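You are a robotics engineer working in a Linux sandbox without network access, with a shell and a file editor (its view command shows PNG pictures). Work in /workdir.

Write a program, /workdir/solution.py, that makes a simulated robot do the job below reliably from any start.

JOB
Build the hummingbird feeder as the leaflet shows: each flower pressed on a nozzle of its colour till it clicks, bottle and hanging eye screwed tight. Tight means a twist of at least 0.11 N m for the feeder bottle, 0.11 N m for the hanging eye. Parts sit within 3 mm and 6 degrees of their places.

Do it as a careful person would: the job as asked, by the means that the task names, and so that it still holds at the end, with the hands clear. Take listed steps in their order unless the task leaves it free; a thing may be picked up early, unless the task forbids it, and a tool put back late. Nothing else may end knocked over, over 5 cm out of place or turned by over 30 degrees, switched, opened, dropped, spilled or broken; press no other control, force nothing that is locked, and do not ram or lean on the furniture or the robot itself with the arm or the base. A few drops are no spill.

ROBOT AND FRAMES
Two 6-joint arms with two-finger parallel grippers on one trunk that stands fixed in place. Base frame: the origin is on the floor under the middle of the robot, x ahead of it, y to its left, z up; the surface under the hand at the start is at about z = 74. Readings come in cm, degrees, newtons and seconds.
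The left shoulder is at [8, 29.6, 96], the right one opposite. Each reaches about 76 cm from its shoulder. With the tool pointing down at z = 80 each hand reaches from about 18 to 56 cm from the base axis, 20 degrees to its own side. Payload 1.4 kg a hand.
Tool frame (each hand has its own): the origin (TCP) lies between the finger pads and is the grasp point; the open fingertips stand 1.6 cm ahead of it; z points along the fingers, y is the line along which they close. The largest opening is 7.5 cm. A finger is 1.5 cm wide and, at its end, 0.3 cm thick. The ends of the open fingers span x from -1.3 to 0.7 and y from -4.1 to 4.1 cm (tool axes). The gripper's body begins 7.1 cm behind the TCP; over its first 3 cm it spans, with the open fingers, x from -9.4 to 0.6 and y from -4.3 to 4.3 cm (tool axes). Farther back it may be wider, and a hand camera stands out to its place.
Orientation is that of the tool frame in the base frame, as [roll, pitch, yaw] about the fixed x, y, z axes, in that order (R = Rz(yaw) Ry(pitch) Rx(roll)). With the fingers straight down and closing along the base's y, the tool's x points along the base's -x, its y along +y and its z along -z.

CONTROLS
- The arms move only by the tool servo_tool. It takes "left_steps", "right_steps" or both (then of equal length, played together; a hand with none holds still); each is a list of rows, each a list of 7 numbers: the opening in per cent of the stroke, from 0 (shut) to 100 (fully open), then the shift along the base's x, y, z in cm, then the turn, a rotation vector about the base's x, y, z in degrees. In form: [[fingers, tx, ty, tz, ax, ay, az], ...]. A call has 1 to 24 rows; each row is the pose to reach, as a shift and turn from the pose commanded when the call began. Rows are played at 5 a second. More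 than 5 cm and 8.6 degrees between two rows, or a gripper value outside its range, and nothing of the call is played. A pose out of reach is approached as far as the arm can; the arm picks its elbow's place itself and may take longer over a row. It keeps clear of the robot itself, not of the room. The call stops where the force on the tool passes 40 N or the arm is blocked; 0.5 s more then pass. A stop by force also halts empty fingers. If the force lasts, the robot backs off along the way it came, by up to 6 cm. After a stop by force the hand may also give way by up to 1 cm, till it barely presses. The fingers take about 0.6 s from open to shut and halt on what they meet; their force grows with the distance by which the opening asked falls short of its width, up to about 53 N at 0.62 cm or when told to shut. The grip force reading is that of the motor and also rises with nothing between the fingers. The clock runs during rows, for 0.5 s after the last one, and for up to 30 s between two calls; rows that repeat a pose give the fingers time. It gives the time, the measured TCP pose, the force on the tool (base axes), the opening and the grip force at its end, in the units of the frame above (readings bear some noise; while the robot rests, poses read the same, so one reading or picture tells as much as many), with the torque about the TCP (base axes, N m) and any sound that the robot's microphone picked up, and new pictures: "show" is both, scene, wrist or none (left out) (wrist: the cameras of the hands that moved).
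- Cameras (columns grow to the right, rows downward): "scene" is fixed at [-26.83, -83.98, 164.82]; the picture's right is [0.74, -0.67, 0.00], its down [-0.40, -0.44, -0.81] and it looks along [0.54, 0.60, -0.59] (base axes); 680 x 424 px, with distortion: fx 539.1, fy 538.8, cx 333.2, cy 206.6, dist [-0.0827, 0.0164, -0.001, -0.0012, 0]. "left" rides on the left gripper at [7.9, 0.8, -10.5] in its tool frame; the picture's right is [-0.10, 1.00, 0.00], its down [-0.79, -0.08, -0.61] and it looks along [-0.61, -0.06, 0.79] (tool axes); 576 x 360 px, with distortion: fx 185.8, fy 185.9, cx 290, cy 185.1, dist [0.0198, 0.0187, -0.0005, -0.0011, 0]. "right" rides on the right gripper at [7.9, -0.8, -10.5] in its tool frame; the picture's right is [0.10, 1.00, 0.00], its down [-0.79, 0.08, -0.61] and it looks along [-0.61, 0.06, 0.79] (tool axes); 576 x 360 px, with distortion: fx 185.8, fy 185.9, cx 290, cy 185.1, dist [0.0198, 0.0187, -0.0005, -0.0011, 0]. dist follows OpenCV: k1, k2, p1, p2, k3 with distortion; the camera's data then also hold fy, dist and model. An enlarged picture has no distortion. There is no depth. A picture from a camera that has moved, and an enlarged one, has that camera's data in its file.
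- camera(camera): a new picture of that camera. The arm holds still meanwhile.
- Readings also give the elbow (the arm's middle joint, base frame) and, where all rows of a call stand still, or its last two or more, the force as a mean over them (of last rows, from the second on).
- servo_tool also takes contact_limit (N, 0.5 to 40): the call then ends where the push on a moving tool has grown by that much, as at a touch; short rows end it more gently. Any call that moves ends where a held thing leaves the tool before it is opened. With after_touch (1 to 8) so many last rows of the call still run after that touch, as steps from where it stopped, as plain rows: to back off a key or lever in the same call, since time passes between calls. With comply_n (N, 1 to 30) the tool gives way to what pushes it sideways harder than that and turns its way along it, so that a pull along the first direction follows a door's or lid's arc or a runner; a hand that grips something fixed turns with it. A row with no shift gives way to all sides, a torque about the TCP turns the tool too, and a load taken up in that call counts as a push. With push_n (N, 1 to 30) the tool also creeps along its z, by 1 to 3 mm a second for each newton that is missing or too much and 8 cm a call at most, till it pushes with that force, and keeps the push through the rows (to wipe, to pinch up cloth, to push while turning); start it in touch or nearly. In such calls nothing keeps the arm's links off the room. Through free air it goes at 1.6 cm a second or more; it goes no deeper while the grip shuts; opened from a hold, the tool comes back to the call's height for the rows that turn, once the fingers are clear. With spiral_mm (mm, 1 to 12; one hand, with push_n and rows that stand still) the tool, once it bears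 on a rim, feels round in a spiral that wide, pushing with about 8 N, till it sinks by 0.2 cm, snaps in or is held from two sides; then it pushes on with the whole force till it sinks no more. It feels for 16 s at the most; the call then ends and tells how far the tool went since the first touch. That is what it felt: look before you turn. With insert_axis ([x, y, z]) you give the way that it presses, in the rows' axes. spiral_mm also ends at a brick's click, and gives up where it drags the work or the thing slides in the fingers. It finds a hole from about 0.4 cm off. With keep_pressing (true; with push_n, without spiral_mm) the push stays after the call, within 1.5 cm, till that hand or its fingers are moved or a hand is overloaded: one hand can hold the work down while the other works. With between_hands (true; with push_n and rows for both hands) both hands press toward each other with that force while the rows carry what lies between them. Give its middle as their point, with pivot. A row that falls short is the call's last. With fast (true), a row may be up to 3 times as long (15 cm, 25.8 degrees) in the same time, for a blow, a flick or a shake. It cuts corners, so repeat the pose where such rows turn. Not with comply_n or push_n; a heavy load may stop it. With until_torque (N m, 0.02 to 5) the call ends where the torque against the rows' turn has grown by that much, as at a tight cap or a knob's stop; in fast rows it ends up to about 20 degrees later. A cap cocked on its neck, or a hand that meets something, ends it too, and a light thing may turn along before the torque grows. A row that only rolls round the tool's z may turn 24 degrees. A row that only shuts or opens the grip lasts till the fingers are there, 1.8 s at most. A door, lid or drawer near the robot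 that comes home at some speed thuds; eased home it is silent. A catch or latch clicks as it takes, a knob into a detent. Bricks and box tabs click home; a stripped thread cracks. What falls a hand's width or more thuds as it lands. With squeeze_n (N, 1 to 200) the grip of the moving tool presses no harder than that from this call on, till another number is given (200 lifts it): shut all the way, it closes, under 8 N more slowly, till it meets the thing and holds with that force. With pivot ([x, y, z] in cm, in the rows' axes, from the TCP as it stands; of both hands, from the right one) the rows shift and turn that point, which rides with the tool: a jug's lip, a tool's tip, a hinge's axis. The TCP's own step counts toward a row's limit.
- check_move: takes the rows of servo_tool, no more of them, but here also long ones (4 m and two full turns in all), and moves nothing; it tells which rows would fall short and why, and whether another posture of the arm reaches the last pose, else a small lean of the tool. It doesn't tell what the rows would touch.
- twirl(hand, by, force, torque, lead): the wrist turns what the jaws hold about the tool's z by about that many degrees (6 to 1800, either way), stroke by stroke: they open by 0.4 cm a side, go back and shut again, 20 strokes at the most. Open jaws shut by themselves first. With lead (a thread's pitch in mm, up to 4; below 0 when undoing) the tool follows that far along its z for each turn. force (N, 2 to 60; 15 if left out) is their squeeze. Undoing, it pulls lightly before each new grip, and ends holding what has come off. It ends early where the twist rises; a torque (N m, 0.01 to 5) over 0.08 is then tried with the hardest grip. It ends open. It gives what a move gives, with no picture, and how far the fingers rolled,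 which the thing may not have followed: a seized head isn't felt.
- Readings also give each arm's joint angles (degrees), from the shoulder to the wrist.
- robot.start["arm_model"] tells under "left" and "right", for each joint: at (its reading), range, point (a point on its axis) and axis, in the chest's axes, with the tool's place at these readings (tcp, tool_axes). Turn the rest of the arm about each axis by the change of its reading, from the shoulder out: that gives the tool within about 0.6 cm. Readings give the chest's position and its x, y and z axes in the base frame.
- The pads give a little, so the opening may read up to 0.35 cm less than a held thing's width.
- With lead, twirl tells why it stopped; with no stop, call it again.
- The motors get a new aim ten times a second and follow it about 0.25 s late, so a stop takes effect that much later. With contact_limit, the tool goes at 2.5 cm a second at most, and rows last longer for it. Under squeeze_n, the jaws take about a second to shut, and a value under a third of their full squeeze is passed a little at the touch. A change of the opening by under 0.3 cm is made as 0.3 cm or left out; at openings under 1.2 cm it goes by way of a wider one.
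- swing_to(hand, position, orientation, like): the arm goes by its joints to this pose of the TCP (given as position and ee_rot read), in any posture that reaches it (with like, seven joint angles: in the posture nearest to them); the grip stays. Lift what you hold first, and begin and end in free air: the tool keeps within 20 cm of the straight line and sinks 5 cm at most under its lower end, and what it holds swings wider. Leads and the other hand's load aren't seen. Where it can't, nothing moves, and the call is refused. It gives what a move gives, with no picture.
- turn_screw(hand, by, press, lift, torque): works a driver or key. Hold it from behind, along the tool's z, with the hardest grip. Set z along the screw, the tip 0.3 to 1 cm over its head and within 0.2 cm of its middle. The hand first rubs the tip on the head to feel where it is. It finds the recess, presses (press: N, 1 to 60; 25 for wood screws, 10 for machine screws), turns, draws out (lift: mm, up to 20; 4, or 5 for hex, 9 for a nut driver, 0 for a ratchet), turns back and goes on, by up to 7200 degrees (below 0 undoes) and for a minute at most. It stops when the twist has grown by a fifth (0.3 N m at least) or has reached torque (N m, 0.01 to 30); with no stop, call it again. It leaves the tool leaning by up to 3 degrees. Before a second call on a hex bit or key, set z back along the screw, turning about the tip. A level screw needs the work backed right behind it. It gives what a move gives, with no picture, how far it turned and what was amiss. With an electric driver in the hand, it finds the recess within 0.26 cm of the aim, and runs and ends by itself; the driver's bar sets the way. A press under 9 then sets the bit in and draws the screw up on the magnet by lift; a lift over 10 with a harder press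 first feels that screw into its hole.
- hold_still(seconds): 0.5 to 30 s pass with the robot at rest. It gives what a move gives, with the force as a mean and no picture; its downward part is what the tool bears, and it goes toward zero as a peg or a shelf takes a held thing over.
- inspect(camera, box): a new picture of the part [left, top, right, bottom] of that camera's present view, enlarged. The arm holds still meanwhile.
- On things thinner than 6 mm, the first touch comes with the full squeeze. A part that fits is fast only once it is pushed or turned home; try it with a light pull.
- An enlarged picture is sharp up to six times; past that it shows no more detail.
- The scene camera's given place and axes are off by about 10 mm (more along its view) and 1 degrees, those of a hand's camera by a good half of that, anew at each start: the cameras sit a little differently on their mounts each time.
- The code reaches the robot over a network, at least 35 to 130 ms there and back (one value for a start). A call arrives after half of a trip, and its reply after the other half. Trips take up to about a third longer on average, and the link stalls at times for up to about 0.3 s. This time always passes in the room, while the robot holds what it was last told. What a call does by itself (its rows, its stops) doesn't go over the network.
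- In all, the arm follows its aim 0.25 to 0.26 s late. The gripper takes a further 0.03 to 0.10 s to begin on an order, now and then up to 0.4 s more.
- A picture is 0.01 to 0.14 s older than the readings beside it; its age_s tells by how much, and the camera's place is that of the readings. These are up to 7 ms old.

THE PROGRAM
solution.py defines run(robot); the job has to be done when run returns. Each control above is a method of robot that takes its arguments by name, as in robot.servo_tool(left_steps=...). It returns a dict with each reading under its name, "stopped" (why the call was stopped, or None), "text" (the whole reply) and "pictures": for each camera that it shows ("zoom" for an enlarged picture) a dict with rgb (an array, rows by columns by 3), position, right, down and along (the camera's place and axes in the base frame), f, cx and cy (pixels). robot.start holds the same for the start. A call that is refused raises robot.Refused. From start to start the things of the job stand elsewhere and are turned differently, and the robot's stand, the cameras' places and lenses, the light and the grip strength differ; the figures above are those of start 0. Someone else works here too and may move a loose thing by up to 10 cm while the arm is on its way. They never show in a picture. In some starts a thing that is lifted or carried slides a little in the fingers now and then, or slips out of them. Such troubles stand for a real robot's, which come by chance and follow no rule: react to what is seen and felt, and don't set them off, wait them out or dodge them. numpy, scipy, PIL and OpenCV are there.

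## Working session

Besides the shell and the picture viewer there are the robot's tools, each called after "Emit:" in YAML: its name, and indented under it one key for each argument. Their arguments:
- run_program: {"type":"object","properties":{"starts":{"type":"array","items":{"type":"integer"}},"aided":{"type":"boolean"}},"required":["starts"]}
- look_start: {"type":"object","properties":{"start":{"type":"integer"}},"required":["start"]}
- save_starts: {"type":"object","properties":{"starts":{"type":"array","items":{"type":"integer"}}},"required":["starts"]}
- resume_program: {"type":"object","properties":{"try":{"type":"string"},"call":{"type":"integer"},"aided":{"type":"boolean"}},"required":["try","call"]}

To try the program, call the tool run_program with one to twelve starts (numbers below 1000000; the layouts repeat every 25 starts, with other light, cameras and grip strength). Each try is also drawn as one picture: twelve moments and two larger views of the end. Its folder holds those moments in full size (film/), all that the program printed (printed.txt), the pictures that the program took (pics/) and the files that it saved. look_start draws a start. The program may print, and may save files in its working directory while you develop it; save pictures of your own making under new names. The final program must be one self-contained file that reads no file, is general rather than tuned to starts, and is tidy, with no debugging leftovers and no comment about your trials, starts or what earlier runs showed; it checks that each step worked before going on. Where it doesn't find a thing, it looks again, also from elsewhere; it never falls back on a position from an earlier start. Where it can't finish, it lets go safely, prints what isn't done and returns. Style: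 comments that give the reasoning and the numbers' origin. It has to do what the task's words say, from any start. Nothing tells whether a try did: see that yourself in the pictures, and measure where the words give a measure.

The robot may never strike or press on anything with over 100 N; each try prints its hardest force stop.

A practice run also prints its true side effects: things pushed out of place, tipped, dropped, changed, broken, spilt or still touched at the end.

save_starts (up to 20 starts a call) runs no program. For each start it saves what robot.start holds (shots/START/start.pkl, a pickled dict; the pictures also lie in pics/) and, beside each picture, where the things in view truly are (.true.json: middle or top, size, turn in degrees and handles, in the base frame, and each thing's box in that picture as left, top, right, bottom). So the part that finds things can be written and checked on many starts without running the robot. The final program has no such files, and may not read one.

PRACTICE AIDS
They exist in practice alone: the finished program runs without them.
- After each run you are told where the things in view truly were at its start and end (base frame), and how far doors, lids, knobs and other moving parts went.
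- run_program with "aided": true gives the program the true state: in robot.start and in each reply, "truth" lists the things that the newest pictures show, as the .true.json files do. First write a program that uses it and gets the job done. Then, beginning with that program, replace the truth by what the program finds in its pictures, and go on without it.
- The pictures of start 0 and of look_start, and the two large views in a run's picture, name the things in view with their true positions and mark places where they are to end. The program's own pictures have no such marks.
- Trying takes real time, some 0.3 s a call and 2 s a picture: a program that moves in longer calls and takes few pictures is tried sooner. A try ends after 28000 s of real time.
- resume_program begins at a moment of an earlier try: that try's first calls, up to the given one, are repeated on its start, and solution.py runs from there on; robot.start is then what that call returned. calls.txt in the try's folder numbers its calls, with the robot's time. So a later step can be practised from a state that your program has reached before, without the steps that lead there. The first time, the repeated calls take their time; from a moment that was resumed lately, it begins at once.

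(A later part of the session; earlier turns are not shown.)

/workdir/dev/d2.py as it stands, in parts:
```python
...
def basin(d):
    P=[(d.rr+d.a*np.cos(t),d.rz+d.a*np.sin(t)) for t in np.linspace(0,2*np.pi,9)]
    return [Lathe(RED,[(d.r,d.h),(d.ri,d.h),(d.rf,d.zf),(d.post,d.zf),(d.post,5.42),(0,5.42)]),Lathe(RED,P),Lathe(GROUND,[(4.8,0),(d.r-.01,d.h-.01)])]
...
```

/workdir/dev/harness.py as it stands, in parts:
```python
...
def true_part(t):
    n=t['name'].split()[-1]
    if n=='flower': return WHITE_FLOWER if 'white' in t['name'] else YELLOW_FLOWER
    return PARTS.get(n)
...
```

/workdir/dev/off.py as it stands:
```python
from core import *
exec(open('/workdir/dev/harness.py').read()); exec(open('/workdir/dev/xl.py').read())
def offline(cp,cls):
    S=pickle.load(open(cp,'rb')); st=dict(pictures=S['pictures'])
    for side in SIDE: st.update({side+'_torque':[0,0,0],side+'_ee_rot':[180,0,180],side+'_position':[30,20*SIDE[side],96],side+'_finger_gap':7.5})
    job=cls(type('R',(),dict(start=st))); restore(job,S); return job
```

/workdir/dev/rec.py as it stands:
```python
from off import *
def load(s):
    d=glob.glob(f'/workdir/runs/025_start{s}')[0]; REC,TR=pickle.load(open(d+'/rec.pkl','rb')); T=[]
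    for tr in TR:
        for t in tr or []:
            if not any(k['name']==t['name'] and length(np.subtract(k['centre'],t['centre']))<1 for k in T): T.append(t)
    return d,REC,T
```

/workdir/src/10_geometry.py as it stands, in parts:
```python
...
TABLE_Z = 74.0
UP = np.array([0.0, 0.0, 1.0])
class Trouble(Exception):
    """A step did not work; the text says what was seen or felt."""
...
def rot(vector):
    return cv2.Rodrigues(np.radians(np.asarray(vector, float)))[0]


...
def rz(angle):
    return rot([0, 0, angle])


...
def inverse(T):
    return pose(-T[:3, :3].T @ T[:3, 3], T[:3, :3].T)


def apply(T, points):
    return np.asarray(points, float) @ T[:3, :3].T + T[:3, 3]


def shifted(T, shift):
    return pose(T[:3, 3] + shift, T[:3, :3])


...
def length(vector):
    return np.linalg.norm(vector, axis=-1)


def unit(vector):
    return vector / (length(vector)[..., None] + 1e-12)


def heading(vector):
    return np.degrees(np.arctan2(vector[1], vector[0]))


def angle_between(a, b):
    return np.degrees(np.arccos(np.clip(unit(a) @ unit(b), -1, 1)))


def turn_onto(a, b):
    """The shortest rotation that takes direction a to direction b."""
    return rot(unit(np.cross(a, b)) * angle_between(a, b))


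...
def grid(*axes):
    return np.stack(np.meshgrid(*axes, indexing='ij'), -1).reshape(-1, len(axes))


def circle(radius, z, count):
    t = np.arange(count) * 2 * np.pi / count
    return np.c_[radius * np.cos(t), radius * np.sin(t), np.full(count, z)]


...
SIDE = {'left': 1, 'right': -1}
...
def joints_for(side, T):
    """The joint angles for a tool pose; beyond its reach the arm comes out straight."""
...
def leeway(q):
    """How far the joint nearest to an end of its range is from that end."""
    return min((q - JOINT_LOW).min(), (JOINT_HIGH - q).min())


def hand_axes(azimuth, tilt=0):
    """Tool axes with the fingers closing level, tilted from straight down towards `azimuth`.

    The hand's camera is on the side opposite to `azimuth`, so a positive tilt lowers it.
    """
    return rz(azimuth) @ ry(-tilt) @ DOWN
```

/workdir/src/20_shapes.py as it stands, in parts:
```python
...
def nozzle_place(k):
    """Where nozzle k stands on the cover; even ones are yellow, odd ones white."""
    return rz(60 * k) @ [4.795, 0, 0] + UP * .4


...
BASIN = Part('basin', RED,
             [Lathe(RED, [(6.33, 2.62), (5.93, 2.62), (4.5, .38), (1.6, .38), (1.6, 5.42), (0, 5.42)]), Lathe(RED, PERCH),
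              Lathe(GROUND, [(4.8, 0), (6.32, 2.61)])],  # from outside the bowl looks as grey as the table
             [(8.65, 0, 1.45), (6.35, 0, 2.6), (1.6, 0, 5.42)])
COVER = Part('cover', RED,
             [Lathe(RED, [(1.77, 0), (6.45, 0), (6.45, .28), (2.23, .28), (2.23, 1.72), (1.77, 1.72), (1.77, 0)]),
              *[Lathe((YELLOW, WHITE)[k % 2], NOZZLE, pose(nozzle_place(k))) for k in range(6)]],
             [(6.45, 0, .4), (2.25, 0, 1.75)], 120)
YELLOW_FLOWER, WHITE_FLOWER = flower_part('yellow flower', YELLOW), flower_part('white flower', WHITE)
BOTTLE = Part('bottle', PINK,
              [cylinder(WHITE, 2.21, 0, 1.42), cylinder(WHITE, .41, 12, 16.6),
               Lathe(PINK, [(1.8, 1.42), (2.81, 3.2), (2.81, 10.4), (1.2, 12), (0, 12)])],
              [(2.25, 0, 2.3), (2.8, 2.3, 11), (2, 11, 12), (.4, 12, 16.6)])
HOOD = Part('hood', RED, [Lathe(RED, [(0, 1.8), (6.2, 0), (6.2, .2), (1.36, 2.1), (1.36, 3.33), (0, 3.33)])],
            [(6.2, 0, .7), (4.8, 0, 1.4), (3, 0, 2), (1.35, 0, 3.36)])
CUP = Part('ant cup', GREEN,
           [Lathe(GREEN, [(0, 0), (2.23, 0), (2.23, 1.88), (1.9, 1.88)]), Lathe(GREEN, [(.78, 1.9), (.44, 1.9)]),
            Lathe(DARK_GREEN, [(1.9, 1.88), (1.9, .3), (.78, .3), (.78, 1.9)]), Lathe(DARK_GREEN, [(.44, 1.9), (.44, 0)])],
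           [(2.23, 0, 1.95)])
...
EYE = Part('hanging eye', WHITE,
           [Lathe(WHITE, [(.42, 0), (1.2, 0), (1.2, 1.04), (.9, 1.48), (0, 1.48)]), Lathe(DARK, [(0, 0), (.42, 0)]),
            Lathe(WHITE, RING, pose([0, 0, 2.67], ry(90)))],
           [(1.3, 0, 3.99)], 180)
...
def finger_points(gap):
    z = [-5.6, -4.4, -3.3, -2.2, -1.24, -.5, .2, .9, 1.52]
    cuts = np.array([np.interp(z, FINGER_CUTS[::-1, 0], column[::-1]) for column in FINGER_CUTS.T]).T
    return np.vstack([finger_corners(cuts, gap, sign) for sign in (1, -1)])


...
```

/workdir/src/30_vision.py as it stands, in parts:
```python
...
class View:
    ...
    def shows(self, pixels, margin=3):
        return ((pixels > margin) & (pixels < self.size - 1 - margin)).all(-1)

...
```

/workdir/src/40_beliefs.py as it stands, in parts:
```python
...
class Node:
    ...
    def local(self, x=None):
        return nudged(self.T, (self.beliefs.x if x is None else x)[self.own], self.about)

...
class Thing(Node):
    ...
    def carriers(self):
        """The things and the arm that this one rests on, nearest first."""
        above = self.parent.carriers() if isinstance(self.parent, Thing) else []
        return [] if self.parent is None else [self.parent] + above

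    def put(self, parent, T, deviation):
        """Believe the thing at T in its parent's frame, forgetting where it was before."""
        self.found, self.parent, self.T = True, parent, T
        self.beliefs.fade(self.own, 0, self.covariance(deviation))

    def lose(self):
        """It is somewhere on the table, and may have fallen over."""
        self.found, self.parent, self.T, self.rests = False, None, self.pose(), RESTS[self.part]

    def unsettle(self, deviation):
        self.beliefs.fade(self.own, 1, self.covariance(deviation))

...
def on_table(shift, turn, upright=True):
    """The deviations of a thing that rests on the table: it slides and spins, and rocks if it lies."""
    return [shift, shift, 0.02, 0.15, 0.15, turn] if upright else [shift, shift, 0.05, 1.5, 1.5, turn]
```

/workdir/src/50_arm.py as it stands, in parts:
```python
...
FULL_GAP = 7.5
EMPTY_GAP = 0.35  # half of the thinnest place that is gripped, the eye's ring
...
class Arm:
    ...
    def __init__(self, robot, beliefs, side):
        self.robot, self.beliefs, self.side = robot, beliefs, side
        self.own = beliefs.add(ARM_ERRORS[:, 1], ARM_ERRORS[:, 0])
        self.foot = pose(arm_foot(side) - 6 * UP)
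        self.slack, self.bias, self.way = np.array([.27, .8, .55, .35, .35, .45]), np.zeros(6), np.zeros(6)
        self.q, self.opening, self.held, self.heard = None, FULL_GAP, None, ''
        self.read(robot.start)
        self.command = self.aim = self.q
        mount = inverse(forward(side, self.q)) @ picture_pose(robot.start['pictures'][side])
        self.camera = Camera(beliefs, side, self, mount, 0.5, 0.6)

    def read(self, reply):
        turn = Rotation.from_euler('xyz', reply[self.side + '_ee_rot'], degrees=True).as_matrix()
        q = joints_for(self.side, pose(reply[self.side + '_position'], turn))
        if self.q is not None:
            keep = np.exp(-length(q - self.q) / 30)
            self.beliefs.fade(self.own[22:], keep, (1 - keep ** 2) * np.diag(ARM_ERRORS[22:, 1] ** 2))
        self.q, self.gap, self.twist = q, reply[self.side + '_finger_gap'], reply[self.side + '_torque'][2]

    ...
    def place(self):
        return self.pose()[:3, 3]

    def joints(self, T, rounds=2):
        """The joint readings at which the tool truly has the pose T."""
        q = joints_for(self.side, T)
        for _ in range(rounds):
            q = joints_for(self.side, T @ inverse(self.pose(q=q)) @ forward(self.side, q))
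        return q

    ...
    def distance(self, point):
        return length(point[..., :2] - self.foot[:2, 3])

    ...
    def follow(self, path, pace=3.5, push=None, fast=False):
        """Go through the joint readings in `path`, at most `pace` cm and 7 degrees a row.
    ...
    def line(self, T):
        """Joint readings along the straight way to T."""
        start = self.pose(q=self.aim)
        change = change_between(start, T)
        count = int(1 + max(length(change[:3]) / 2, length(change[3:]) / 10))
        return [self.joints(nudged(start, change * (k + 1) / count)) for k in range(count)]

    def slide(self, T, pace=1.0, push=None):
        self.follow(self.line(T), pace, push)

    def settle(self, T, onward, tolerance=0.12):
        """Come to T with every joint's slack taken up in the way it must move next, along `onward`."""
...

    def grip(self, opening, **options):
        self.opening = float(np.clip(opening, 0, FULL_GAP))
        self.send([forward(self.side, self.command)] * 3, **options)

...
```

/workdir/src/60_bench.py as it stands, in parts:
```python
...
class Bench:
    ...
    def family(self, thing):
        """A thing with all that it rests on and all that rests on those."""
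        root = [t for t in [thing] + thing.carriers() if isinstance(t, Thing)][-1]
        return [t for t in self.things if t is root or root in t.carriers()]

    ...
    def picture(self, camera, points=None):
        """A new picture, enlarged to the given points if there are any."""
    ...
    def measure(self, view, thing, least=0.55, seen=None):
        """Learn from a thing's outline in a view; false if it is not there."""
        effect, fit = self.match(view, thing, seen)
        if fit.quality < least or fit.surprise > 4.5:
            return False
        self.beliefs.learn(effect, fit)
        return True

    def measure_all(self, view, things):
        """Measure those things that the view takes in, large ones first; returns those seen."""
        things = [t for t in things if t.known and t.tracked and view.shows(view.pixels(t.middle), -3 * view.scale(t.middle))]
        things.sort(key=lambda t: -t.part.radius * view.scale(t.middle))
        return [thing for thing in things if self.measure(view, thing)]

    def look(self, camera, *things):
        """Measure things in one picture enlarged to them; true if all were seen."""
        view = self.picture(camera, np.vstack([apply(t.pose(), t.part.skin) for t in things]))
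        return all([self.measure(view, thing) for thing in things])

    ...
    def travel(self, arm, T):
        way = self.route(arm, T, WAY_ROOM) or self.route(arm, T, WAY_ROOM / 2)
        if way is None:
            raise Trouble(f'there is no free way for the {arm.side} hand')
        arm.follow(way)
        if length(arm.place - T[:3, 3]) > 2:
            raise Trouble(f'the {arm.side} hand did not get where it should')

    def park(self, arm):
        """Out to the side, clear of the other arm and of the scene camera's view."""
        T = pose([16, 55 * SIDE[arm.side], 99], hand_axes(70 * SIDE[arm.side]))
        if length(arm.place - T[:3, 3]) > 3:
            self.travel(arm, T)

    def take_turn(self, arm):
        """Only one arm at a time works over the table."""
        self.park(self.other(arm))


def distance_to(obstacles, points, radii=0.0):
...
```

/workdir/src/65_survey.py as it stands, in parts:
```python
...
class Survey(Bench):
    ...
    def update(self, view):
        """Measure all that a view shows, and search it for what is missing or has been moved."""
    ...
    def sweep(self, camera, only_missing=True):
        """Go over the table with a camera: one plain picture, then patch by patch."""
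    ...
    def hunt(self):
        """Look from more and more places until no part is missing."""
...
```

View /workdir/start0/pics/000_scene.png

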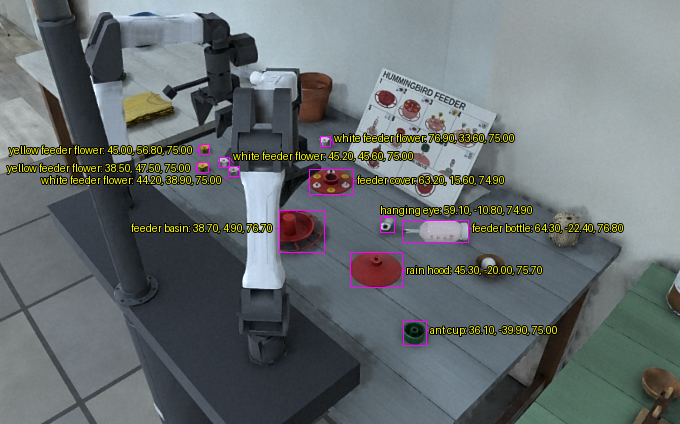

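```bash
cd /workdir; ls runs | tr '\n' ' '; ls pics | head -50; cat > dev/lay.py <<'E'
from rec import *
for s in range(25,37):
    d,REC,TR=load(s)
    print(s-25,'; '.join(f"{t['name'].replace(' flower','')} {t['centre'][0]:.0f},{t['centre'][1]:.0f}"+(f" y{t['yaw']:.0f}" if t['tilt']>5 else '') for t in TR if true_part(t)))
E
cd dev; OMP_NUM_THREADS=1 python3 lay.py
```

```text
002_start6 003_start6 004_start3 005_start10 005_start3 005_start6 006_start1 006_start2 007_start3 007_start8 008_start8 009_start10 010_start10 011_start10 012_start10 013_start10 014_start10 015_start10 016_start10 017_start10 018_start10 019_start10 020_start10 021_start10 022_start10 023_start10 024_start10 025_start25 025_start26 025_start27 025_start28 025_start29 025_start30 025_start31 025_start32 025_start33 025_start34 025_start35 025_start36 a.png
b.png
c.png
m0.png
m1.png
0 feeder basin 39,5; feeder cover 63,16; rain hood 45,-20; ant cup 36,-40; yellow feeder 45,57; white feeder 45,46; yellow feeder 39,48; white feeder 44,39; yellow feeder 59,44; white feeder 77,34; feeder bottle 64,-22 y136; hanging eye 59,-11 y-77; small wooden dish 65,-40
1 feeder basin 62,-8; feeder cover 64,15; rain hood 61,-28; ant cup 46,-35; yellow feeder 36,11; white feeder 50,17; yellow feeder 52,8; white feeder 55,33; yellow feeder 62,36; white feeder 54,42; feeder bottle 38,-4 y-157; hanging eye 45,-15 y149; small wooden dish 74,-43
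2 feeder basin 43,-7; feeder cover 42,11; rain hood 74,-31; ant cup 38,-21; yellow feeder 51,23; white feeder 68,6; yellow feeder 54,28; white feeder 73,27; yellow feeder 76,4; white feeder 42,30; feeder bottle 56,-24 y-29; hanging eye 59,-5 y68; small wooden dish 56,-39
3 feeder basin 62,-7; feeder cover 25,14; rain hood 58,-29; ant cup 46,-16; yellow feeder 55,18; white feeder 49,19; yellow feeder 35,27; white feeder 49,30; yellow feeder 62,24; white feeder 64,32; feeder bottle 39,1 y7; hanging eye 43,-23 y13; small wooden dish 53,-52
4 feeder basin 51,-5; feeder cover 45,18; rain hood 54,-24; ant cup 30,-45; yellow feeder 39,4; white feeder 54,44; yellow feeder 69,37; white feeder 63,8; yellow feeder 57,26; white feeder 62,13; feeder bottle 30,-3 y-94; hanging eye 44,-46 y167; small wooden dish 54,-50
5 feeder basin 61,-4; feeder cover 54,34; rain hood 60,-24; ant cup 30,-40; yellow feeder 35,11; white feeder 29,40; yellow feeder 38,34; white feeder 50,52; yellow feeder 49,21; white feeder 64,18; feeder bottle 43,7 y145; hanging eye 45,-11 y129; small wooden dish 55,-38
6 feeder basin 45,-8; feeder cover 61,18; rain hood 61,-34; ant cup 49,-40; yellow feeder 67,30; white feeder 49,32; yellow feeder 49,16; white feeder 31,37; yellow feeder 47,25; white feeder 56,48; feeder bottle 40,-39 y-16; hanging eye 45,-24 y4; small wooden dish 62,-49
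7 feeder basin 46,-12; feeder cover 39,11; rain hood 68,-31; ant cup 52,-50; yellow feeder 58,18; white feeder 53,4; yellow feeder 66,-4; white feeder 50,26; yellow feeder 72,2; white feeder 49,33; feeder bottle 46,-38 y-160; hanging eye 66,-20 y-110; small wooden dish 74,-48
8 feeder basin 61,-4; feeder cover 54,17; rain hood 59,-24; ant cup 30,-34; yellow feeder 69,9; white feeder 32,31; yellow feeder 24,31; white feeder 48,47; yellow feeder 42,5; white feeder 52,38; feeder bottle 42,-7 y-52; hanging eye 40,-46 y-89; small wooden dish 51,-44
9 feeder basin 48,-17; feeder cover 38,3; rain hood 61,-42; ant cup 32,-23; yellow feeder 44,22; white feeder 41,32; yellow feeder 53,7; white feeder 66,11; yellow feeder 64,-7; white feeder 60,25; feeder bottle 44,-30 y50; hanging eye 35,-45 y-10; small wooden dish 45,-47
10 feeder basin 34,1; feeder cover 64,5; rain hood 63,-15; ant cup 43,-22; yellow feeder 59,18; white feeder 33,17; yellow feeder 56,32; white feeder 28,37; yellow feeder 51,41; white feeder 68,35; feeder bottle 38,-34 y39; hanging eye 52,-10 y-126; small wooden dish 64,-30
11 feeder basin 38,-2; feeder cover 59,-6; rain hood 69,-42; ant cup 52,-41; yellow feeder 49,29; white feeder 38,34; yellow feeder 61,19; white feeder 58,25; yellow feeder 42,19; white feeder 60,10; feeder bottle 49,-26 y10; hanging eye 43,-17 y-151; small wooden dish 56,-53
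```

```bash
cd /workdir; cat > src/70_handling.py <<'E'


# ------------------------------------------------------ picking and placing

# The middle of the pads' tips in the tool frame.
PAD_TIP = np.array([-0.15, 0, 1.52])
# Beyond these tilts the palm (negative) or the camera (positive) meets the table.
TILTS = (0, 10, -10, 20, -20, 30, -30, 38, -38, 44, 48, 52)
# Where a part is taken when it stands, lies or is upside down: height on its axis, width there,
# how far the tips go past that point, and how far above it the hand waits and looks.
FLOWER_GRIPS = [(1.78, 3.11, .8, 3.2), (1.78, 3.11, .8, 3.6), (.4, 1.8, .8, 3.2)]
GRIPS = {BASIN: [(4.4, 3.18, 1.3, 3.8)], COVER: [(1.3, 4.5, .65, 3.2)], HOOD: [(2.85, 2.7, .65, 3.2)],
         CUP: [(1.3, 4.4, .8, 3.2), (.95, 4.4, .9, 4.2), (.6, 4.4, .8, 3.2)],
         YELLOW_FLOWER: FLOWER_GRIPS, WHITE_FLOWER: FLOWER_GRIPS,
         BOTTLE: [(9.9, 5.6, 1.2, 3.6), (8.5, 5.6, .9, 4.9)], EYE: [(2.69, .86, .9, 2.8), (.55, 2.5, .6, 3.2)]}
# Squeeze in N: firm, as the parts are rigid and are pressed or twisted in the same grip.
SQUEEZE = 40
# How far a held thing may shift and turn in the fingers on one way.
SLIDE = np.array([.15, .05, .15, 1.5, 2.5, 1.5])
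# The feeder is built where the right hand can still turn the eye on its top, and both hands
# reach its nozzles. The basin's perch and a finger's room make the radius that is kept clear.
SITE_RADIUS = 11.5


class Grasp:
    """The fingers closing along `across` on a thing, tilted about that line."""

    def __init__(self, thing, grip, across, tilt):
        height, self.width, depth, self.rise = grip
        point, down = apply(thing.pose(), height * UP), unit(-UP + across * across[2])
        R = rot(-tilt * across) @ np.c_[np.cross(across, down), across, down]
        self.thing, self.point, self.opening = thing, height * UP, min(FULL_GAP, self.width + 1.5)
        self.held = inverse(pose(point - R @ (PAD_TIP - depth * UP), R)) @ thing.pose()
        # The tilt that the tool has when it holds the thing upright.
        self.slant = np.degrees(np.arctan2(-self.held[0, 2], -self.held[2, 2]))

    @property
    def T(self):
        return self.thing.pose() @ inverse(self.held)


def grasps(thing, tilts=TILTS):
    """The ways to take a thing as it stands or lies."""
    T, part = thing.pose(), thing.part
    axis = T[:3, 2]
    if abs(axis[2]) > 0.8:
        # A flower sits firmly with one petal on one pad and two on the other; the eye by its flats.
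        step = {72: 36, 180: 180}.get(part.period, 15)
        grip, lines = GRIPS[part][0 if axis[2] > 0 else 2], [rz(heading(T[:3, 0]) + a)[:, 0] for a in range(0, 360, step)]
    else:
        leans = range(-30, 31, 10) if part is BOTTLE else [0]
        grip, lines = GRIPS[part][1], [sign * rot(axis * lean) @ unit(np.cross(UP, axis)) for lean in leans for sign in (1, -1)]
    return [Grasp(thing, grip, across, tilt) for across in lines for tilt in tilts]


def backed_off(T, rise):
    """The tool drawn back, half along its fingers and half upwards, by about `rise` in height."""
    way = UP - T[:3, 2]
    return shifted(T, way * rise / max(way[2], 1.5))


def spun(T, step=15):
    return [T @ pose(R=rz(spin)) for spin in range(0, 360, step)]


class Goal:
    """Where a thing shall go: any of some `seats` in the frame of its host (None for the table).

    It is clear of the host at `clear` above its seat. `slants` is the range of Grasp.slant that
    will do, `sides` are the hands that may bring it, and `roll` is the best roll of the wrist.
    """

    def __init__(self, host, seats, clear=0.5, slants=(-180, 180), sides=tuple(SIDE), roll=0):
        self.host, self.seats, self.clear, self.slants, self.sides, self.roll = host, seats, clear, slants, sides, roll

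    def pose(self, seat, height=0.0):
        return shifted(seat if self.host is None else self.host.pose() @ seat, height * UP)


class Handling(Survey):

    def __init__(self, robot):
        super().__init__(robot)
        self.site = None
        # After a failure, chance enters the choices, so that the same thing is not tried again.
        self.whim = 0.0

    def choose(self, arm, options, gaps, roll=0, most=np.inf):
        """The best (cost, anything) of (tool poses, anything) options, or None.

        The arm must reach all poses of an option with room round hand and forearm. `gaps` lists
        (points of the tool frame, obstacles) that may come closer than that in the first pose.
        """
        rough = []
        for poses, extra in options:
            q = joints_for(arm.side, poses[0])
            if leeway(q) > -6:
                tilt = angle_between(poses[0][:3, 2], -UP)
                rough.append((tilt ** 2 / 60 + 0.04 * abs(q[5] - roll) + 0.05 * abs(q[4]) + self.whim * self.random.random(), poses, extra))
        best, obstacles = None, self.obstacles(arm)
        for cost, poses, extra in sorted(rough, key=lambda option: option[0]):
            if cost >= most:
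                break
            spare = min(leeway(arm.joints(T, 1)) for T in poses)
            cost += 1.5 * max(0, 8 - spare)
            if spare < 2 or cost >= most:
                continue
            body = min(self.room(arm, T, obstacles).min() for T in poses)
            tips = min(distance_to(near, apply(poses[0], points)) for points, near in gaps)
            cost += 15 * max(0, 1.2 - body) + 15 * max(0, 0.8 - tips)
            if body > 0.35 and tips > 0.15 and apply(poses[0], gaps[0][0])[:, 2].min() > TABLE_Z + 0.2 and cost < most:
                best, most = (cost, extra), cost
        return best

    def choose_grasp(self, arm, options, roll=0, most=np.inf):
        gaps = [(finger_points(options[0].opening), self.obstacles(arm, [options[0].thing]))]
        return self.choose(arm, [([g.T, backed_off(g.T, g.rise)], g) for g in options], gaps, roll, most)

    def choose_seat(self, arm, thing, held, width, goal, most=np.inf):
        """The best (cost, seat) for a thing that has the pose `held` in the tool frame."""
        hosts = self.family(goal.host) if goal.host else []
        gaps = [(finger_points(width + 1.2), self.obstacles(arm, [thing])),
                (apply(held, thing.part.skin), self.obstacles(arm, [thing] + hosts))]
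        options = [([goal.pose(seat, h) @ inverse(held) for h in (0, goal.clear + 1.5)], seat) for seat in goal.seats]
        return self.choose(arm, options, gaps, goal.roll, most)

    def plan(self, thing, goal):
        """The best (arm, grasp) with which a thing can be both taken and brought to a goal, or None."""
        groups = {}
        for grasp in grasps(thing):
            if goal.slants[0] <= grasp.slant <= goal.slants[1]:
                groups.setdefault(round(grasp.slant / 4), []).append(grasp)
        best, most = None, np.inf
        for key in sorted(groups, key=abs):
            for arm in (arm for arm in self.arms if arm.side in goal.sides):
                taking = self.choose_grasp(arm, groups[key], most=most)
                placing = taking and self.choose_seat(arm, thing, taking[1].held, taking[1].width, goal, most - taking[0])
                if placing:
                    best, most = (arm, taking[1]), taking[0] + placing[0]
        return best

    def see(self, arm, thing):
        """Measure a thing on the table, or the feeder, from the hand that is over it."""
        if not self.look(arm.camera, thing) and not self.measure(self.picture(arm.camera), thing):
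            self.family(thing)[0].found = False
            raise Trouble(f'the {thing.name} is not where it was')

    def see_held(self, arm):
        """Measure how the thing sits in the fingers, allowing for more and more of a slide."""
        thing = arm.held
        for share in (1, 3):
            thing.unsettle(SLIDE * share)
            view = self.picture(arm.camera, apply(thing.pose(), thing.part.skin * 1.15))
            if self.measure(view, thing):
                return
        raise Trouble(f'the {thing.name} does not sit in the {arm.side} hand as it did')

    def close_on(self, arm, grasp):
        """Bring the open fingers round a thing from just above it, and shut them."""
        thing = grasp.thing
        arm.slide(grasp.T, push=0)
        if length(arm.place - grasp.T[:3, 3]) > 0.6:
            raise Trouble(f'the fingers met something beside the {thing.name}')
        arm.grip(0, squeeze_n=SQUEEZE)
        if abs(arm.gap - grasp.width + 0.1) > 0.45:
            raise Trouble(f'the fingers closed to {arm.gap} cm on the {thing.name}')
        # Closing centres the thing between the pads.
        held = inverse(arm.pose()) @ thing.pose()
        held[1, 3] -= apply(held, grasp.point)[1]
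        thing.put(arm, held, [.05, .06, .05, .5, .5, 3])
        arm.held = thing

    def come_over(self, arm, grasp):
        """Wait with open fingers just above a grasp, and correct it by what the hand's camera shows."""
        self.take_turn(arm)
        arm.opening = grasp.opening
        self.travel(arm, backed_off(grasp.T, grasp.rise))
        for _ in range(3):
            self.see(arm, grasp.thing)
            hover = backed_off(grasp.T, grasp.rise)
            miss = length(arm.place - hover[:3, 3])
            if miss > 2.5 or min(leeway(arm.joints(T)) for T in (grasp.T, hover)) < -1:
                raise Trouble(f'the {grasp.thing.name} is not where its grasp was planned')
            arm.settle(hover, grasp.T[:3, 3] - hover[:3, 3])
            if miss < 0.5:
                break
        arm.refuge = hover[:3, 3]

    def pick(self, arm, grasp):
        self.come_over(arm, grasp)
        self.close_on(arm, grasp)
        arm.withdraw()
        self.see_held(arm)

    def take(self, thing, goal):
        """Get a thing into a hand so that it can be brought to a goal; returns that arm.

        If no grasp suits both ends, the thing is first put down in a better place or position.
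        """
        for _ in range(6):
            plan = self.plan(thing, goal)
            if plan:
                self.pick(*plan)
                return plan[0]
            self.fetch(thing, goal.sides)
        raise Trouble(f'no way is found to take the {thing.name}')

    def holding(self, arm, goal, seat, height):
        """The tool pose that holds the thing `height` above a seat."""
        return goal.pose(seat, height) @ inverse(arm.held.local())

    def carry(self, arm, goal):
        """Carry the held thing to above one of the goal's seats; returns that seat."""
        thing = arm.held
        choice = self.choose_seat(arm, thing, thing.local(), arm.gap, goal)
        if choice is None:
            raise Trouble(f'the {thing.name} cannot be brought to its place as it is held')
        self.travel(arm, self.holding(arm, goal, choice[1], goal.clear + 1.5))
        self.see_held(arm)
        return choice[1]

    def let_go(self, arm, host, T, deviation):
        """Take the load off the held thing, believed at T on its host, and open the fingers."""
        arm.relax()
        thing, arm.held = arm.held, None
        thing.put(host, T, deviation)
        arm.refuge = backed_off(arm.pose(), 3.2)[:3, 3]
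        arm.grip(arm.gap + 1.2)

    def berths(self, thing, rest, sides=tuple(SIDE)):
        """A goal of free places on the table, off the site and within easy reach of a hand."""
        upright, middle = abs(rest[2, 2]) > 0.99, apply(rest, thing.about) * [1, 1, 0]
        size = length((apply(rest, thing.part.skin) - middle)[:, :2]).max()
        obstacles, spots, seats = self.obstacles(None, [thing]), [], []
        for spot in grid(np.arange(26, 53, 2), np.arange(-46, 47, 2), [0]):
            arm = min((arm for arm in self.arms if arm.side in sides), key=lambda arm: arm.distance(spot))
            off = abs(arm.distance(spot) - 37)
            if off < 8:
                room = min(distance_to(obstacles, spot + np.array([[0, 0, TABLE_Z + 1]])), length((spot - self.site)[:2]) - SITE_RADIUS + 1.5) - size
                if room > 2:
                    spots.append((0.1 * length((spot - thing.middle)[:2]) + 0.3 * off + 2 * max(0, 7 - room), arm.bearing(spot), spot))
        while spots and len(seats) < 100:
            _, bearing, spot = min(spots, key=lambda s: s[0])
            spots = [s for s in spots if length(s[2] - spot) > 7]
            # A lying thing is stood up most easily if its foot points away from the arm.
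            T = pose(spot, rz(bearing + 180)) @ shifted(rest, -middle)
            seats += spun(T, 15 if upright else thing.part.period or 15)
        return Goal(None, seats)

    def set_down(self, arm, goal, rest=STANDING):
        """Put the held thing on the table, and see that it stays there."""
        thing = arm.held
        seat = self.carry(arm, goal)
        self.measure_all(self.picture(arm.camera), [t for t in self.things if t is not thing])
        arm.settle(self.holding(arm, goal, seat, 1.2), -UP, 0.3)
        # The table's height is known to 3 mm; the soft joints make that a light touch.
        arm.slide(self.holding(arm, goal, seat, -0.3), 0.5, push=0)
        self.let_go(arm, None, shifted(seat, (thing.middle - apply(seat, thing.about)) * [1, 1, 0]), on_table(0.3, 5, abs(rest[2, 2]) > 0.99))
        thing.rests = [rest]
        arm.withdraw()
        if not self.look(arm.camera, thing):
            thing.lose()
            raise Trouble(f'the {thing.name} did not stay where it was set down')

    def useful_rests(self, thing):
        """The rests that are no less upright than the present one, the best first."""
        rests = RESTS[thing.part][1:] if thing.part is EYE else RESTS[thing.part]  # the eye stands too shakily
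        return [rest for rest in rests if rest[2, 2] > thing.rests[0][2, 2] - 0.1] or thing.rests

    def fetch(self, thing, sides=tuple(SIDE)):
        """Bring a thing within easy reach of those hands, as upright as one grasp allows."""
        for rest in self.useful_rests(thing):
            goal = self.berths(thing, rest, sides)
            plan = self.plan(thing, goal)
            if plan:
                self.pick(*plan)
                return self.set_down(plan[0], goal, rest)
        self.drag(thing)

    def drag(self, thing):
        """Lay the shut fingertips on a thing that is out of reach for a grasp, and draw it nearer."""
        skin, others = apply(thing.pose(), thing.part.skin), self.obstacles(None, [thing])
        top = apply(thing.pose(), GRIPS[thing.part][0 if thing.pose()[2, 2] > 0.8 else 1][0] * UP)
        top[2] = TABLE_Z + TOPS[thing.part] if thing.pose()[2, 2] < 0.8 else TABLE_Z + thing.part.height
        for far, aside in itertools.product((11, 7, 4), (0, 25, -25, 50, -50)):
            for arm in sorted(self.arms, key=lambda arm: arm.distance(top)):
                bearing = arm.bearing(top)
                pull = -far * rz(bearing + aside)[:, 0]
                if min(distance_to(others, skin + pull * share) for share in (0.33, 0.67, 1)) < 0.8:
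                    continue
                # A little beyond its middle, the push keeps the thing from tipping over towards the hand.
                point = top - 0.35 * unit(pull)
                turns = [hand_axes(bearing + swing, tilt) @ rz(roll) for swing in (0, 15, -15) for tilt in (20, 30, 40, 50, 56, 62, 68) for roll in (0, 90, -90)]
                poses = [pose(point - lowest_tip(R), R) for R in turns]
                choice = self.choose(arm, [([T, backed_off(T, 2.2), shifted(T, pull / 2), shifted(T, pull)], T) for T in poses], [(finger_points(0), others)])
                if choice:
                    return self.draw(arm, thing, choice[1], pull)
        raise Trouble(f'the {thing.name} is out of reach')

    def draw(self, arm, thing, T, pull):
        self.take_turn(arm)
        offset = T[:3, 3] - thing.middle
        arm.opening = 4.0
        self.travel(arm, backed_off(T, 2.2))
        self.see(arm, thing)
        T = pose(thing.middle + offset, T[:3, :3])
        arm.grip(0)
        arm.settle(shifted(T, 0.9 * UP), -UP, 0.15)
        arm.slide(T, 0.5, push=3)
        start = arm.pose()
        arm.slide(shifted(start, pull), 0.8, push=3)
        thing.put(None, shifted(thing.pose(), (arm.place - start[:3, 3]) * [1, 1, 0]), on_table(1, 20, thing.pose()[2, 2] > 0.8))
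        arm.slide(shifted(arm.pose(), 2.5 * UP))
        arm.refuge = None
        arm.grip(4.0)
        self.see(arm, thing)


# How high the place that is gripped stands on a part that lies.
TOPS = {BOTTLE: 5.62, EYE: 2.5, CUP: 4.46, YELLOW_FLOWER: 3.0, WHITE_FLOWER: 3.0}


def lowest_tip(R):
    """The way from the TCP to the lowest edge of the shut fingertips, for the tool axes R."""
    corners = finger_points(0)
    corners = corners[corners[:, 2] > 1.5] @ R.T
    return corners[corners[:, 2] < corners[:, 2].min() + 0.1].mean(0)
E
cat > src/80_assembly.py <<'E'


# ------------------------------------------------------ building the feeder

# For each part on the feeder: the height of its seat on its host, how far above that it is clear
# of the host, and how far above it the post, nozzle or stem meets its hole. All from the shapes.
SEATS = {COVER: (2.62, 2.85, 2.8), YELLOW_FLOWER: (.4, .9, .86), WHITE_FLOWER: (.4, .9, .86), BOTTLE: (4.4, 1.1, 1.02),
         HOOD: (10.35, 6.3, 4.4), CUP: (13.75, 2.9, 2.8), EYE: (15.8, .85, .8)}
# Where the next tries aim if a part misses its hole: round the place where the hole was seen.
PECKS = [np.zeros(3)] * 2 + list(circle(0.16, 0, 5))
# The turn that takes each thread from its start to its stop.
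THREADS = {BOTTLE: 900, EYE: 1090}
STROKE_ROLL = 106
# The twist in N m that counts as tight: the 0.11 asked for, and twice the error of its reading.
TIGHT = 0.15
TRIES = 8


class Assembly(Handling):

    def __init__(self, robot):
        super().__init__(robot)
        self.turned = {BOTTLE: 0, EYE: 0}
        self.running = {BOTTLE: [], EYE: []}

    def choose_site(self):
        """The place for the feeder that has the fewest things in its way."""
        def cost(spot):
            crowd = sum(20 + max(0, SITE_RADIUS - gap) for gap in self.gaps_round(spot).values() if gap < SITE_RADIUS)
            return crowd + abs(self.right.distance(spot) - 33) + 0.5 * self.left.distance(spot)

        spots = grid(np.arange(28.5, 36), np.arange(-14, 0), [TABLE_Z])
        spots = spots[(np.abs(self.right.distance(spots) - 32.5) < 2.5) & (self.left.distance(spots) < 46.5)]
        self.site = min(spots, key=cost)

    def gaps_round(self, spot):
        return {t: length((apply(t.pose(), t.part.skin) - spot)[:, :2]).min() for t in self.things
                if t.known and t not in self.family(self.basin)}

    def place_basin(self):
        if self.site is None:
            self.choose_site()
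        for _ in range(6):
            thing, gap = min(self.gaps_round(self.site).items(), key=lambda item: item[1])
            if gap < SITE_RADIUS - 1:
                self.fetch(thing, ('right',) if thing is self.bottle else tuple(SIDE))
        if length((self.basin.place - self.site)[:2]) > 1.5:
            goal = Goal(None, spun(pose(self.site)))
            self.set_down(self.take(self.basin, goal), goal)
        if length((self.basin.place - self.site)[:2]) > 1.5:
            raise Trouble('the basin is not where it was to go')

    def goal_for(self, thing, host, places=((0, 0, 0),), **limits):
        """The goal of a part's seats on its host; a screwed part is brought to the start of its thread."""
        z, clear, catch = SEATS[thing.part]
        start = catch if thing.part in THREADS else 0
        seats = [seat for place in places for seat in spun(pose([*place[:2], z + start]), 10)]
        return Goal(host, seats, clear - start, **limits)

    def see_feeder(self, arm):
        """Measure the feeder and the held part together, from the hand and from the scene camera."""
        feeder, held = self.family(self.basin), [arm.held] if arm.held else []
        points = np.vstack([apply(t.pose(), t.part.skin) for t in feeder + held])
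        seen = self.measure_all(self.picture(arm.camera), feeder + held)
        seen += self.measure_all(self.picture(self.scene, points), feeder + held)
        if not set(seen) & set(feeder):
            self.basin.found = False
            raise Trouble('the feeder is not where it was')
        return seen

    def offset(self, arm, goal, seat):
        """Where the held part is from its seat."""
        return arm.held.place - goal.pose(seat)[:3, 3]

    def align(self, arm, goal, seat, aim=np.zeros(3)):
        """Hold the part just clear of its host and right over its seat."""
        for k in range(4):
            self.see_feeder(arm)
            if k and length((self.offset(arm, goal, seat) - aim)[:2]) < 0.1:
                return
            arm.settle(shifted(self.holding(arm, goal, seat, goal.clear + 0.6), aim), -UP, 0.08)
            arm.refuge = arm.place + UP
            self.see_held(arm)

    def thread_on(self, arm, goal, depth, push=0):
        """Bring the held part over its post, nozzle or stem until that is well inside its hole."""
        thing, seat = arm.held, self.carry(arm, goal)
        catch = SEATS[thing.part][2]
        for aim in PECKS:
            self.align(arm, goal, seat, aim)
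            arm.slide(shifted(self.holding(arm, goal, seat, catch - depth), aim), 0.3, push)
            self.basin.unsettle(on_table(0.15, 1))
            if self.offset(arm, goal, seat)[2] < catch - 0.5 * depth:
                return seat
            arm.slide(self.holding(arm, goal, seat, goal.clear + 0.8))
            self.see_held(arm)
        raise Trouble(f'the {thing.name} does not find its hole')

    def leave(self, arm, goal, seat):
        """Let go of a part on its seat."""
        turn = rz(heading((inverse(goal.host.pose()) @ arm.held.pose())[:3, 0]))
        self.let_go(arm, goal.host, pose(seat[:3, 3], turn), [.06, .06, .25, 1, 1, 3])
        self.basin.unsettle(on_table(0.3, 2))
        arm.withdraw()

    def height_of(self, arm, thing):
        """How far a part on the feeder is seen above its seat."""
        if thing not in self.see_feeder(arm) + [thing] * self.look(arm.camera, thing):
            thing.lose()
            raise Trouble(f'the {thing.name} is not on the feeder')
        return thing.local()[2, 3] - SEATS[thing.part][0]

    def stack(self, thing, host):
        """Lower the cover over the post, or the hood or the cup over the stem."""
        arm = self.right
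        if thing.parent is not host:
            goal = self.goal_for(thing, host, slants=(-22, 55))
            arm = self.take(thing, goal)
            seat = self.thread_on(arm, goal, 1.0)
            # Whatever holds it, a light part goes where the post or stem leads it.
            arm.slide(shifted(arm.pose(), (-0.35 - self.offset(arm, goal, seat)[2]) * UP), 0.5, push=0)
            if self.offset(arm, goal, seat)[2] > 0.6:
                raise Trouble(f'the {thing.name} sticks above its seat')
            self.leave(arm, goal, seat)
        if abs(self.height_of(arm, thing)) > 0.3:
            raise Trouble(f'the {thing.name} is not down on its seat')

    def free_nozzles(self, part):
        taken = [flower.local()[:2, 3] for flower in self.flowers if flower.parent is self.cover]
        places = [nozzle_place(k) for k in range(part is WHITE_FLOWER, 6, 2)]
        return [place for place in places if all(length(place[:2] - other) > 2 for other in taken)]

    def press(self, arm):
        """Bear down harder and harder until the flower clicks; false if it does not."""
        T = arm.pose()
        for push in (14, 20, 26, 32):
            if 'snap' not in arm.heard:
                arm.slide(T, 0.5, push)
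        return 'snap' in arm.heard

    def fit_flower(self, part):
        """Press one more flower on a nozzle of its colour."""
        loose = [flower for flower in self.flowers if flower.part is part and flower.parent is None]
        flower = min(loose, key=lambda flower: min(arm.distance(flower.place) for arm in self.arms))
        # Held at more of a slant, it would turn in the fingers when pressed.
        goal = self.goal_for(flower, self.cover, self.free_nozzles(part), slants=(-12, 22))
        arm = self.take(flower, goal)
        arm.heard = ''
        seat = self.thread_on(arm, goal, 0.5, push=6)
        clicked = self.press(arm)
        self.leave(arm, goal, seat)
        height = self.height_of(arm, flower)
        if not clicked or height > 0.3:
            print('flower', clicked, height)

    def arc(self, arm, axis, until, step):
        """Joint readings that turn the upright tool about an upright axis as far as the roll `until`."""
        T, path = arm.pose(), []
        T = pose(axis) @ pose(R=turn_onto(T[:3, 2], -UP)) @ pose(-axis) @ T
        for k in range(40):
            q = arm.joints(pose(axis, rz(step * k)) @ pose(-axis) @ T)
            if k and (q[5] - until) * step > 0:
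                break
            path.append(q)
        return path

    def regrip(self, arm, thing):
        """Take a part that sits on its thread from above, with the wrist turned far back."""
        def best_grasp():
            options = [(arm.joints(grasp.T)[5], grasp) for grasp in grasps(thing, [0])]
            return max((option for option in options if option[0] < STROKE_ROLL + 3), key=lambda option: option[0])

        roll, grasp = best_grasp()
        if length(arm.place - grasp.T[:3, 3]) > 1.2 or angle_between(arm.pose()[:3, 2], -UP) > 8:
            grasp.opening = 2 * thing.part.radius + 1.8
            self.come_over(arm, grasp)
        else:
            arm.grip(2 * thing.part.radius + 2.2)
            arm.follow(self.arc(arm, apply(thing.pose(), grasp.point), roll, 18), fast=True)
            self.measure_all(self.picture(arm.camera), self.family(thing))
            grasp = best_grasp()[1]
            arm.settle(shifted(grasp.T, 0.3 * UP), -UP, 0.15)
        self.close_on(arm, grasp)

    def stroke(self, arm, host, push):
        """Turn the held part clockwise as far as the wrist goes, and let go; returns the twists read."""
        thing, twists = arm.held, []
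        try:
            path = self.arc(arm, apply(thing.pose(), GRIPS[thing.part][0][0] * UP), -STROKE_ROLL, -7)
            arm.follow(path[:1], 1, push)
            for first in range(1, len(path), 6):
                arm.follow(path[first:first + 6], 3, push)
                twists.append(arm.twist)
            self.turned[thing.part] += 7 * (len(path) - 1)
        finally:
            z, _, catch = SEATS[thing.part]
            z += catch * max(0, 1 - self.turned[thing.part] / THREADS[thing.part])
            turn = rz(heading((inverse(host.pose()) @ thing.pose())[:3, 0]))
            self.let_go(arm, host, pose(z * UP, turn), [.03, .03, .15, .3, .3, 4])
            self.basin.unsettle(on_table(0.35, 0))
        return twists

    def screw(self, thing, host):
        """Screw the bottle on the post, or the eye on the stem.

        The feeder is held by its friction on the table alone, so it turns along once the thread is
        tight, at a twist that grows with the push: about 0.01 N m for each N. Nothing can strip.
        """
        arm, part = self.right, thing.part
        for rider in self.flowers + [self.cover]:
            rider.tracked = False
        if thing.parent is not host:
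            self.turned[part], self.running[part] = 0, []
            # The bottle is turned in the grip that brings it; the lying eye can only be brought from the side.
            limits = dict(slants=(-3, 3), sides=('right',), roll=STROKE_ROLL) if part is BOTTLE else dict(slants=(-88, 88))
            goal = self.goal_for(thing, host, **limits)
            bringer = self.take(thing, goal)
            seat = self.carry(bringer, goal)
            self.align(bringer, goal, seat)
            bringer.slide(self.holding(bringer, goal, seat, -0.5), 0.25, push=0)
            if part is EYE:
                self.leave(bringer, goal, seat)
                self.height_of(bringer, thing)
        push = 18
        for _ in range(16):
            if arm.held is None:
                self.regrip(arm, thing)
            if self.turned[part] < THREADS[part] - 60:
                early = self.turned[part] < THREADS[part] - 400
                twists = self.stroke(arm, host, 10)
                self.running[part] += twists * early
                continue
            # What the joints' own friction adds to the reading is known from the easy turns.
            twist = np.median(self.stroke(arm, host, push)) - np.median(self.running[part])
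            print('twist', twist, 'push', push)
            if twist >= TIGHT:
                break
            push = min(32, push + 5)
        else:
            raise Trouble(f'the {thing.name} does not come tight')
        arm.grip(2 * part.radius + 2.2)
        arm.refuge = arm.place + (3.6 if part is BOTTLE else 2.8) * UP
        arm.withdraw()
        thing.unsettle([0, 0, .3, 0, 0, 0])
        if abs(self.height_of(arm, thing)) > 0.3:
            raise Trouble(f'the {thing.name} is tight before it is down')

    def recover(self):
        """After a failure: hands back and empty, and every part found again."""
        for arm in self.arms:
            if arm.held is not None and arm.gap < EMPTY_GAP:
                arm.held.lose()
                arm.held = None
            if arm.refuge is not None:
                arm.relax()
                if arm.held is None:
                    arm.grip(max(arm.opening, arm.gap + 1.2, 3))
                arm.withdraw()
        for arm in self.arms:
            if arm.place[0] > 22:
                self.update(self.picture(arm.camera))
        for arm in self.arms:
            if arm.held is not None:
                self.sweep(self.scene)
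                self.put_away(arm)
        self.hunt()

    def put_away(self, arm):
        """Put the held thing on the table, as upright as the grip allows."""
        thing = arm.held
        for rest in RESTS[thing.part]:
            goal = self.berths(thing, rest)
            if (rest is not STANDING or thing.part is not EYE) and self.choose_seat(arm, thing, thing.local(), arm.gap, goal):
                return self.set_down(arm, goal, rest)
        raise Trouble(f'no place is found for the {thing.name}')

    def steps(self):
        """The leaflet's steps, in its order."""
        flowers = [(f'{part.name} {k + 1}', self.fit_flower, part) for part in (YELLOW_FLOWER, WHITE_FLOWER) for k in range(3)]
        return [('finding the parts', self.survey), ('basin', self.place_basin), ('cover', self.stack, self.cover, self.basin), *flowers,
                ('bottle', self.screw, self.bottle, self.basin), ('hood', self.stack, self.hood, self.bottle),
                ('ant cup', self.stack, self.cup, self.bottle), ('hanging eye', self.screw, self.eye, self.bottle)]

    def attempt(self, name, step, *arguments):
        """Do a step, trying again after each failure; false if it cannot be done."""
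        for tries in range(TRIES):
            self.whim = 4.0 * tries
            try:
                if tries:
                    self.recover()
                step(*arguments)
                return True
            except Trouble as trouble:
                print(f'{name}: {trouble}')
        return False

    def clear_hands(self):
        for arm in sorted(self.arms, key=lambda arm: -arm.place[0]):
            self.park(arm)


def run(robot):
    job = Assembly(robot)
    steps = job.steps()
    while steps and job.attempt(*steps[0]):
        steps.pop(0)
    job.attempt('clearing the hands', job.clear_hands)
    print('Not done: ' + ', '.join(step[0] for step in steps) if steps else 'The feeder is built.')
E
python3 - <<'E'
import re
p='/workdir/src/50_arm.py'; s=open(p).read()
s=s.replace("""        self.q, self.opening, self.held, self.heard = None, FULL_GAP, None, ''
""","""        self.q, self.opening, self.held, self.heard = None, FULL_GAP, None, ''
        self.refuge = None  # the place in free air from which the tool has gone straight into close quarters
""")
s=s.replace("""    def grip(self, opening, **options):""","""    def relax(self):
        \"\"\"Stop pressing on whatever the tool touches.\"\"\"
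        self.follow([self.q], push=0)

    def withdraw(self):
        self.slide(pose(self.refuge, self.pose()[:3, :3]), 1.5)
        self.refuge = None

    def grip(self, opening, **options):""")
open(p,'w').write(s)
p='/workdir/src/60_bench.py'; s=open(p).read()
s=s.replace("""        arm.follow(way)
""","""        arm.refuge = None
        arm.follow(way)
""")
s=s.replace('''        """A thing with all that it rests on and all that rests on those."""
        root = [t for t in [thing] + thing.carriers() if isinstance(t, Thing)][-1]
        return [t for t in self.things if t is root or root in t.carriers()]''','''        """A thing with all that it rests on and all that rests on those, the lowest one first."""
        root = [t for t in [thing] + thing.carriers() if isinstance(t, Thing)][-1]
        return [root] + [t for t in self.things if root in t.carriers()]''')
open(p,'w').write(s)
E
cat runs/025_start25/../025_start25/printed.txt | head; ls runs/025_start25
```

```text
CHECKPOINT cal call 48 clock 47.2
stat {'route': [11.0, 0.0], 'servo_tool': [23.0, 42.0], 'camera': [11.0, 13.0], 'inspect': [14.0, 16.0], 'fit': [4.0, 0.0]} real 71

calls.txt
cp_cal.pkl
film
film.png
lags.pkl
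log.txt
ov
pics
printed.txt
rec.pkl
shots.pkl
solution.py
```

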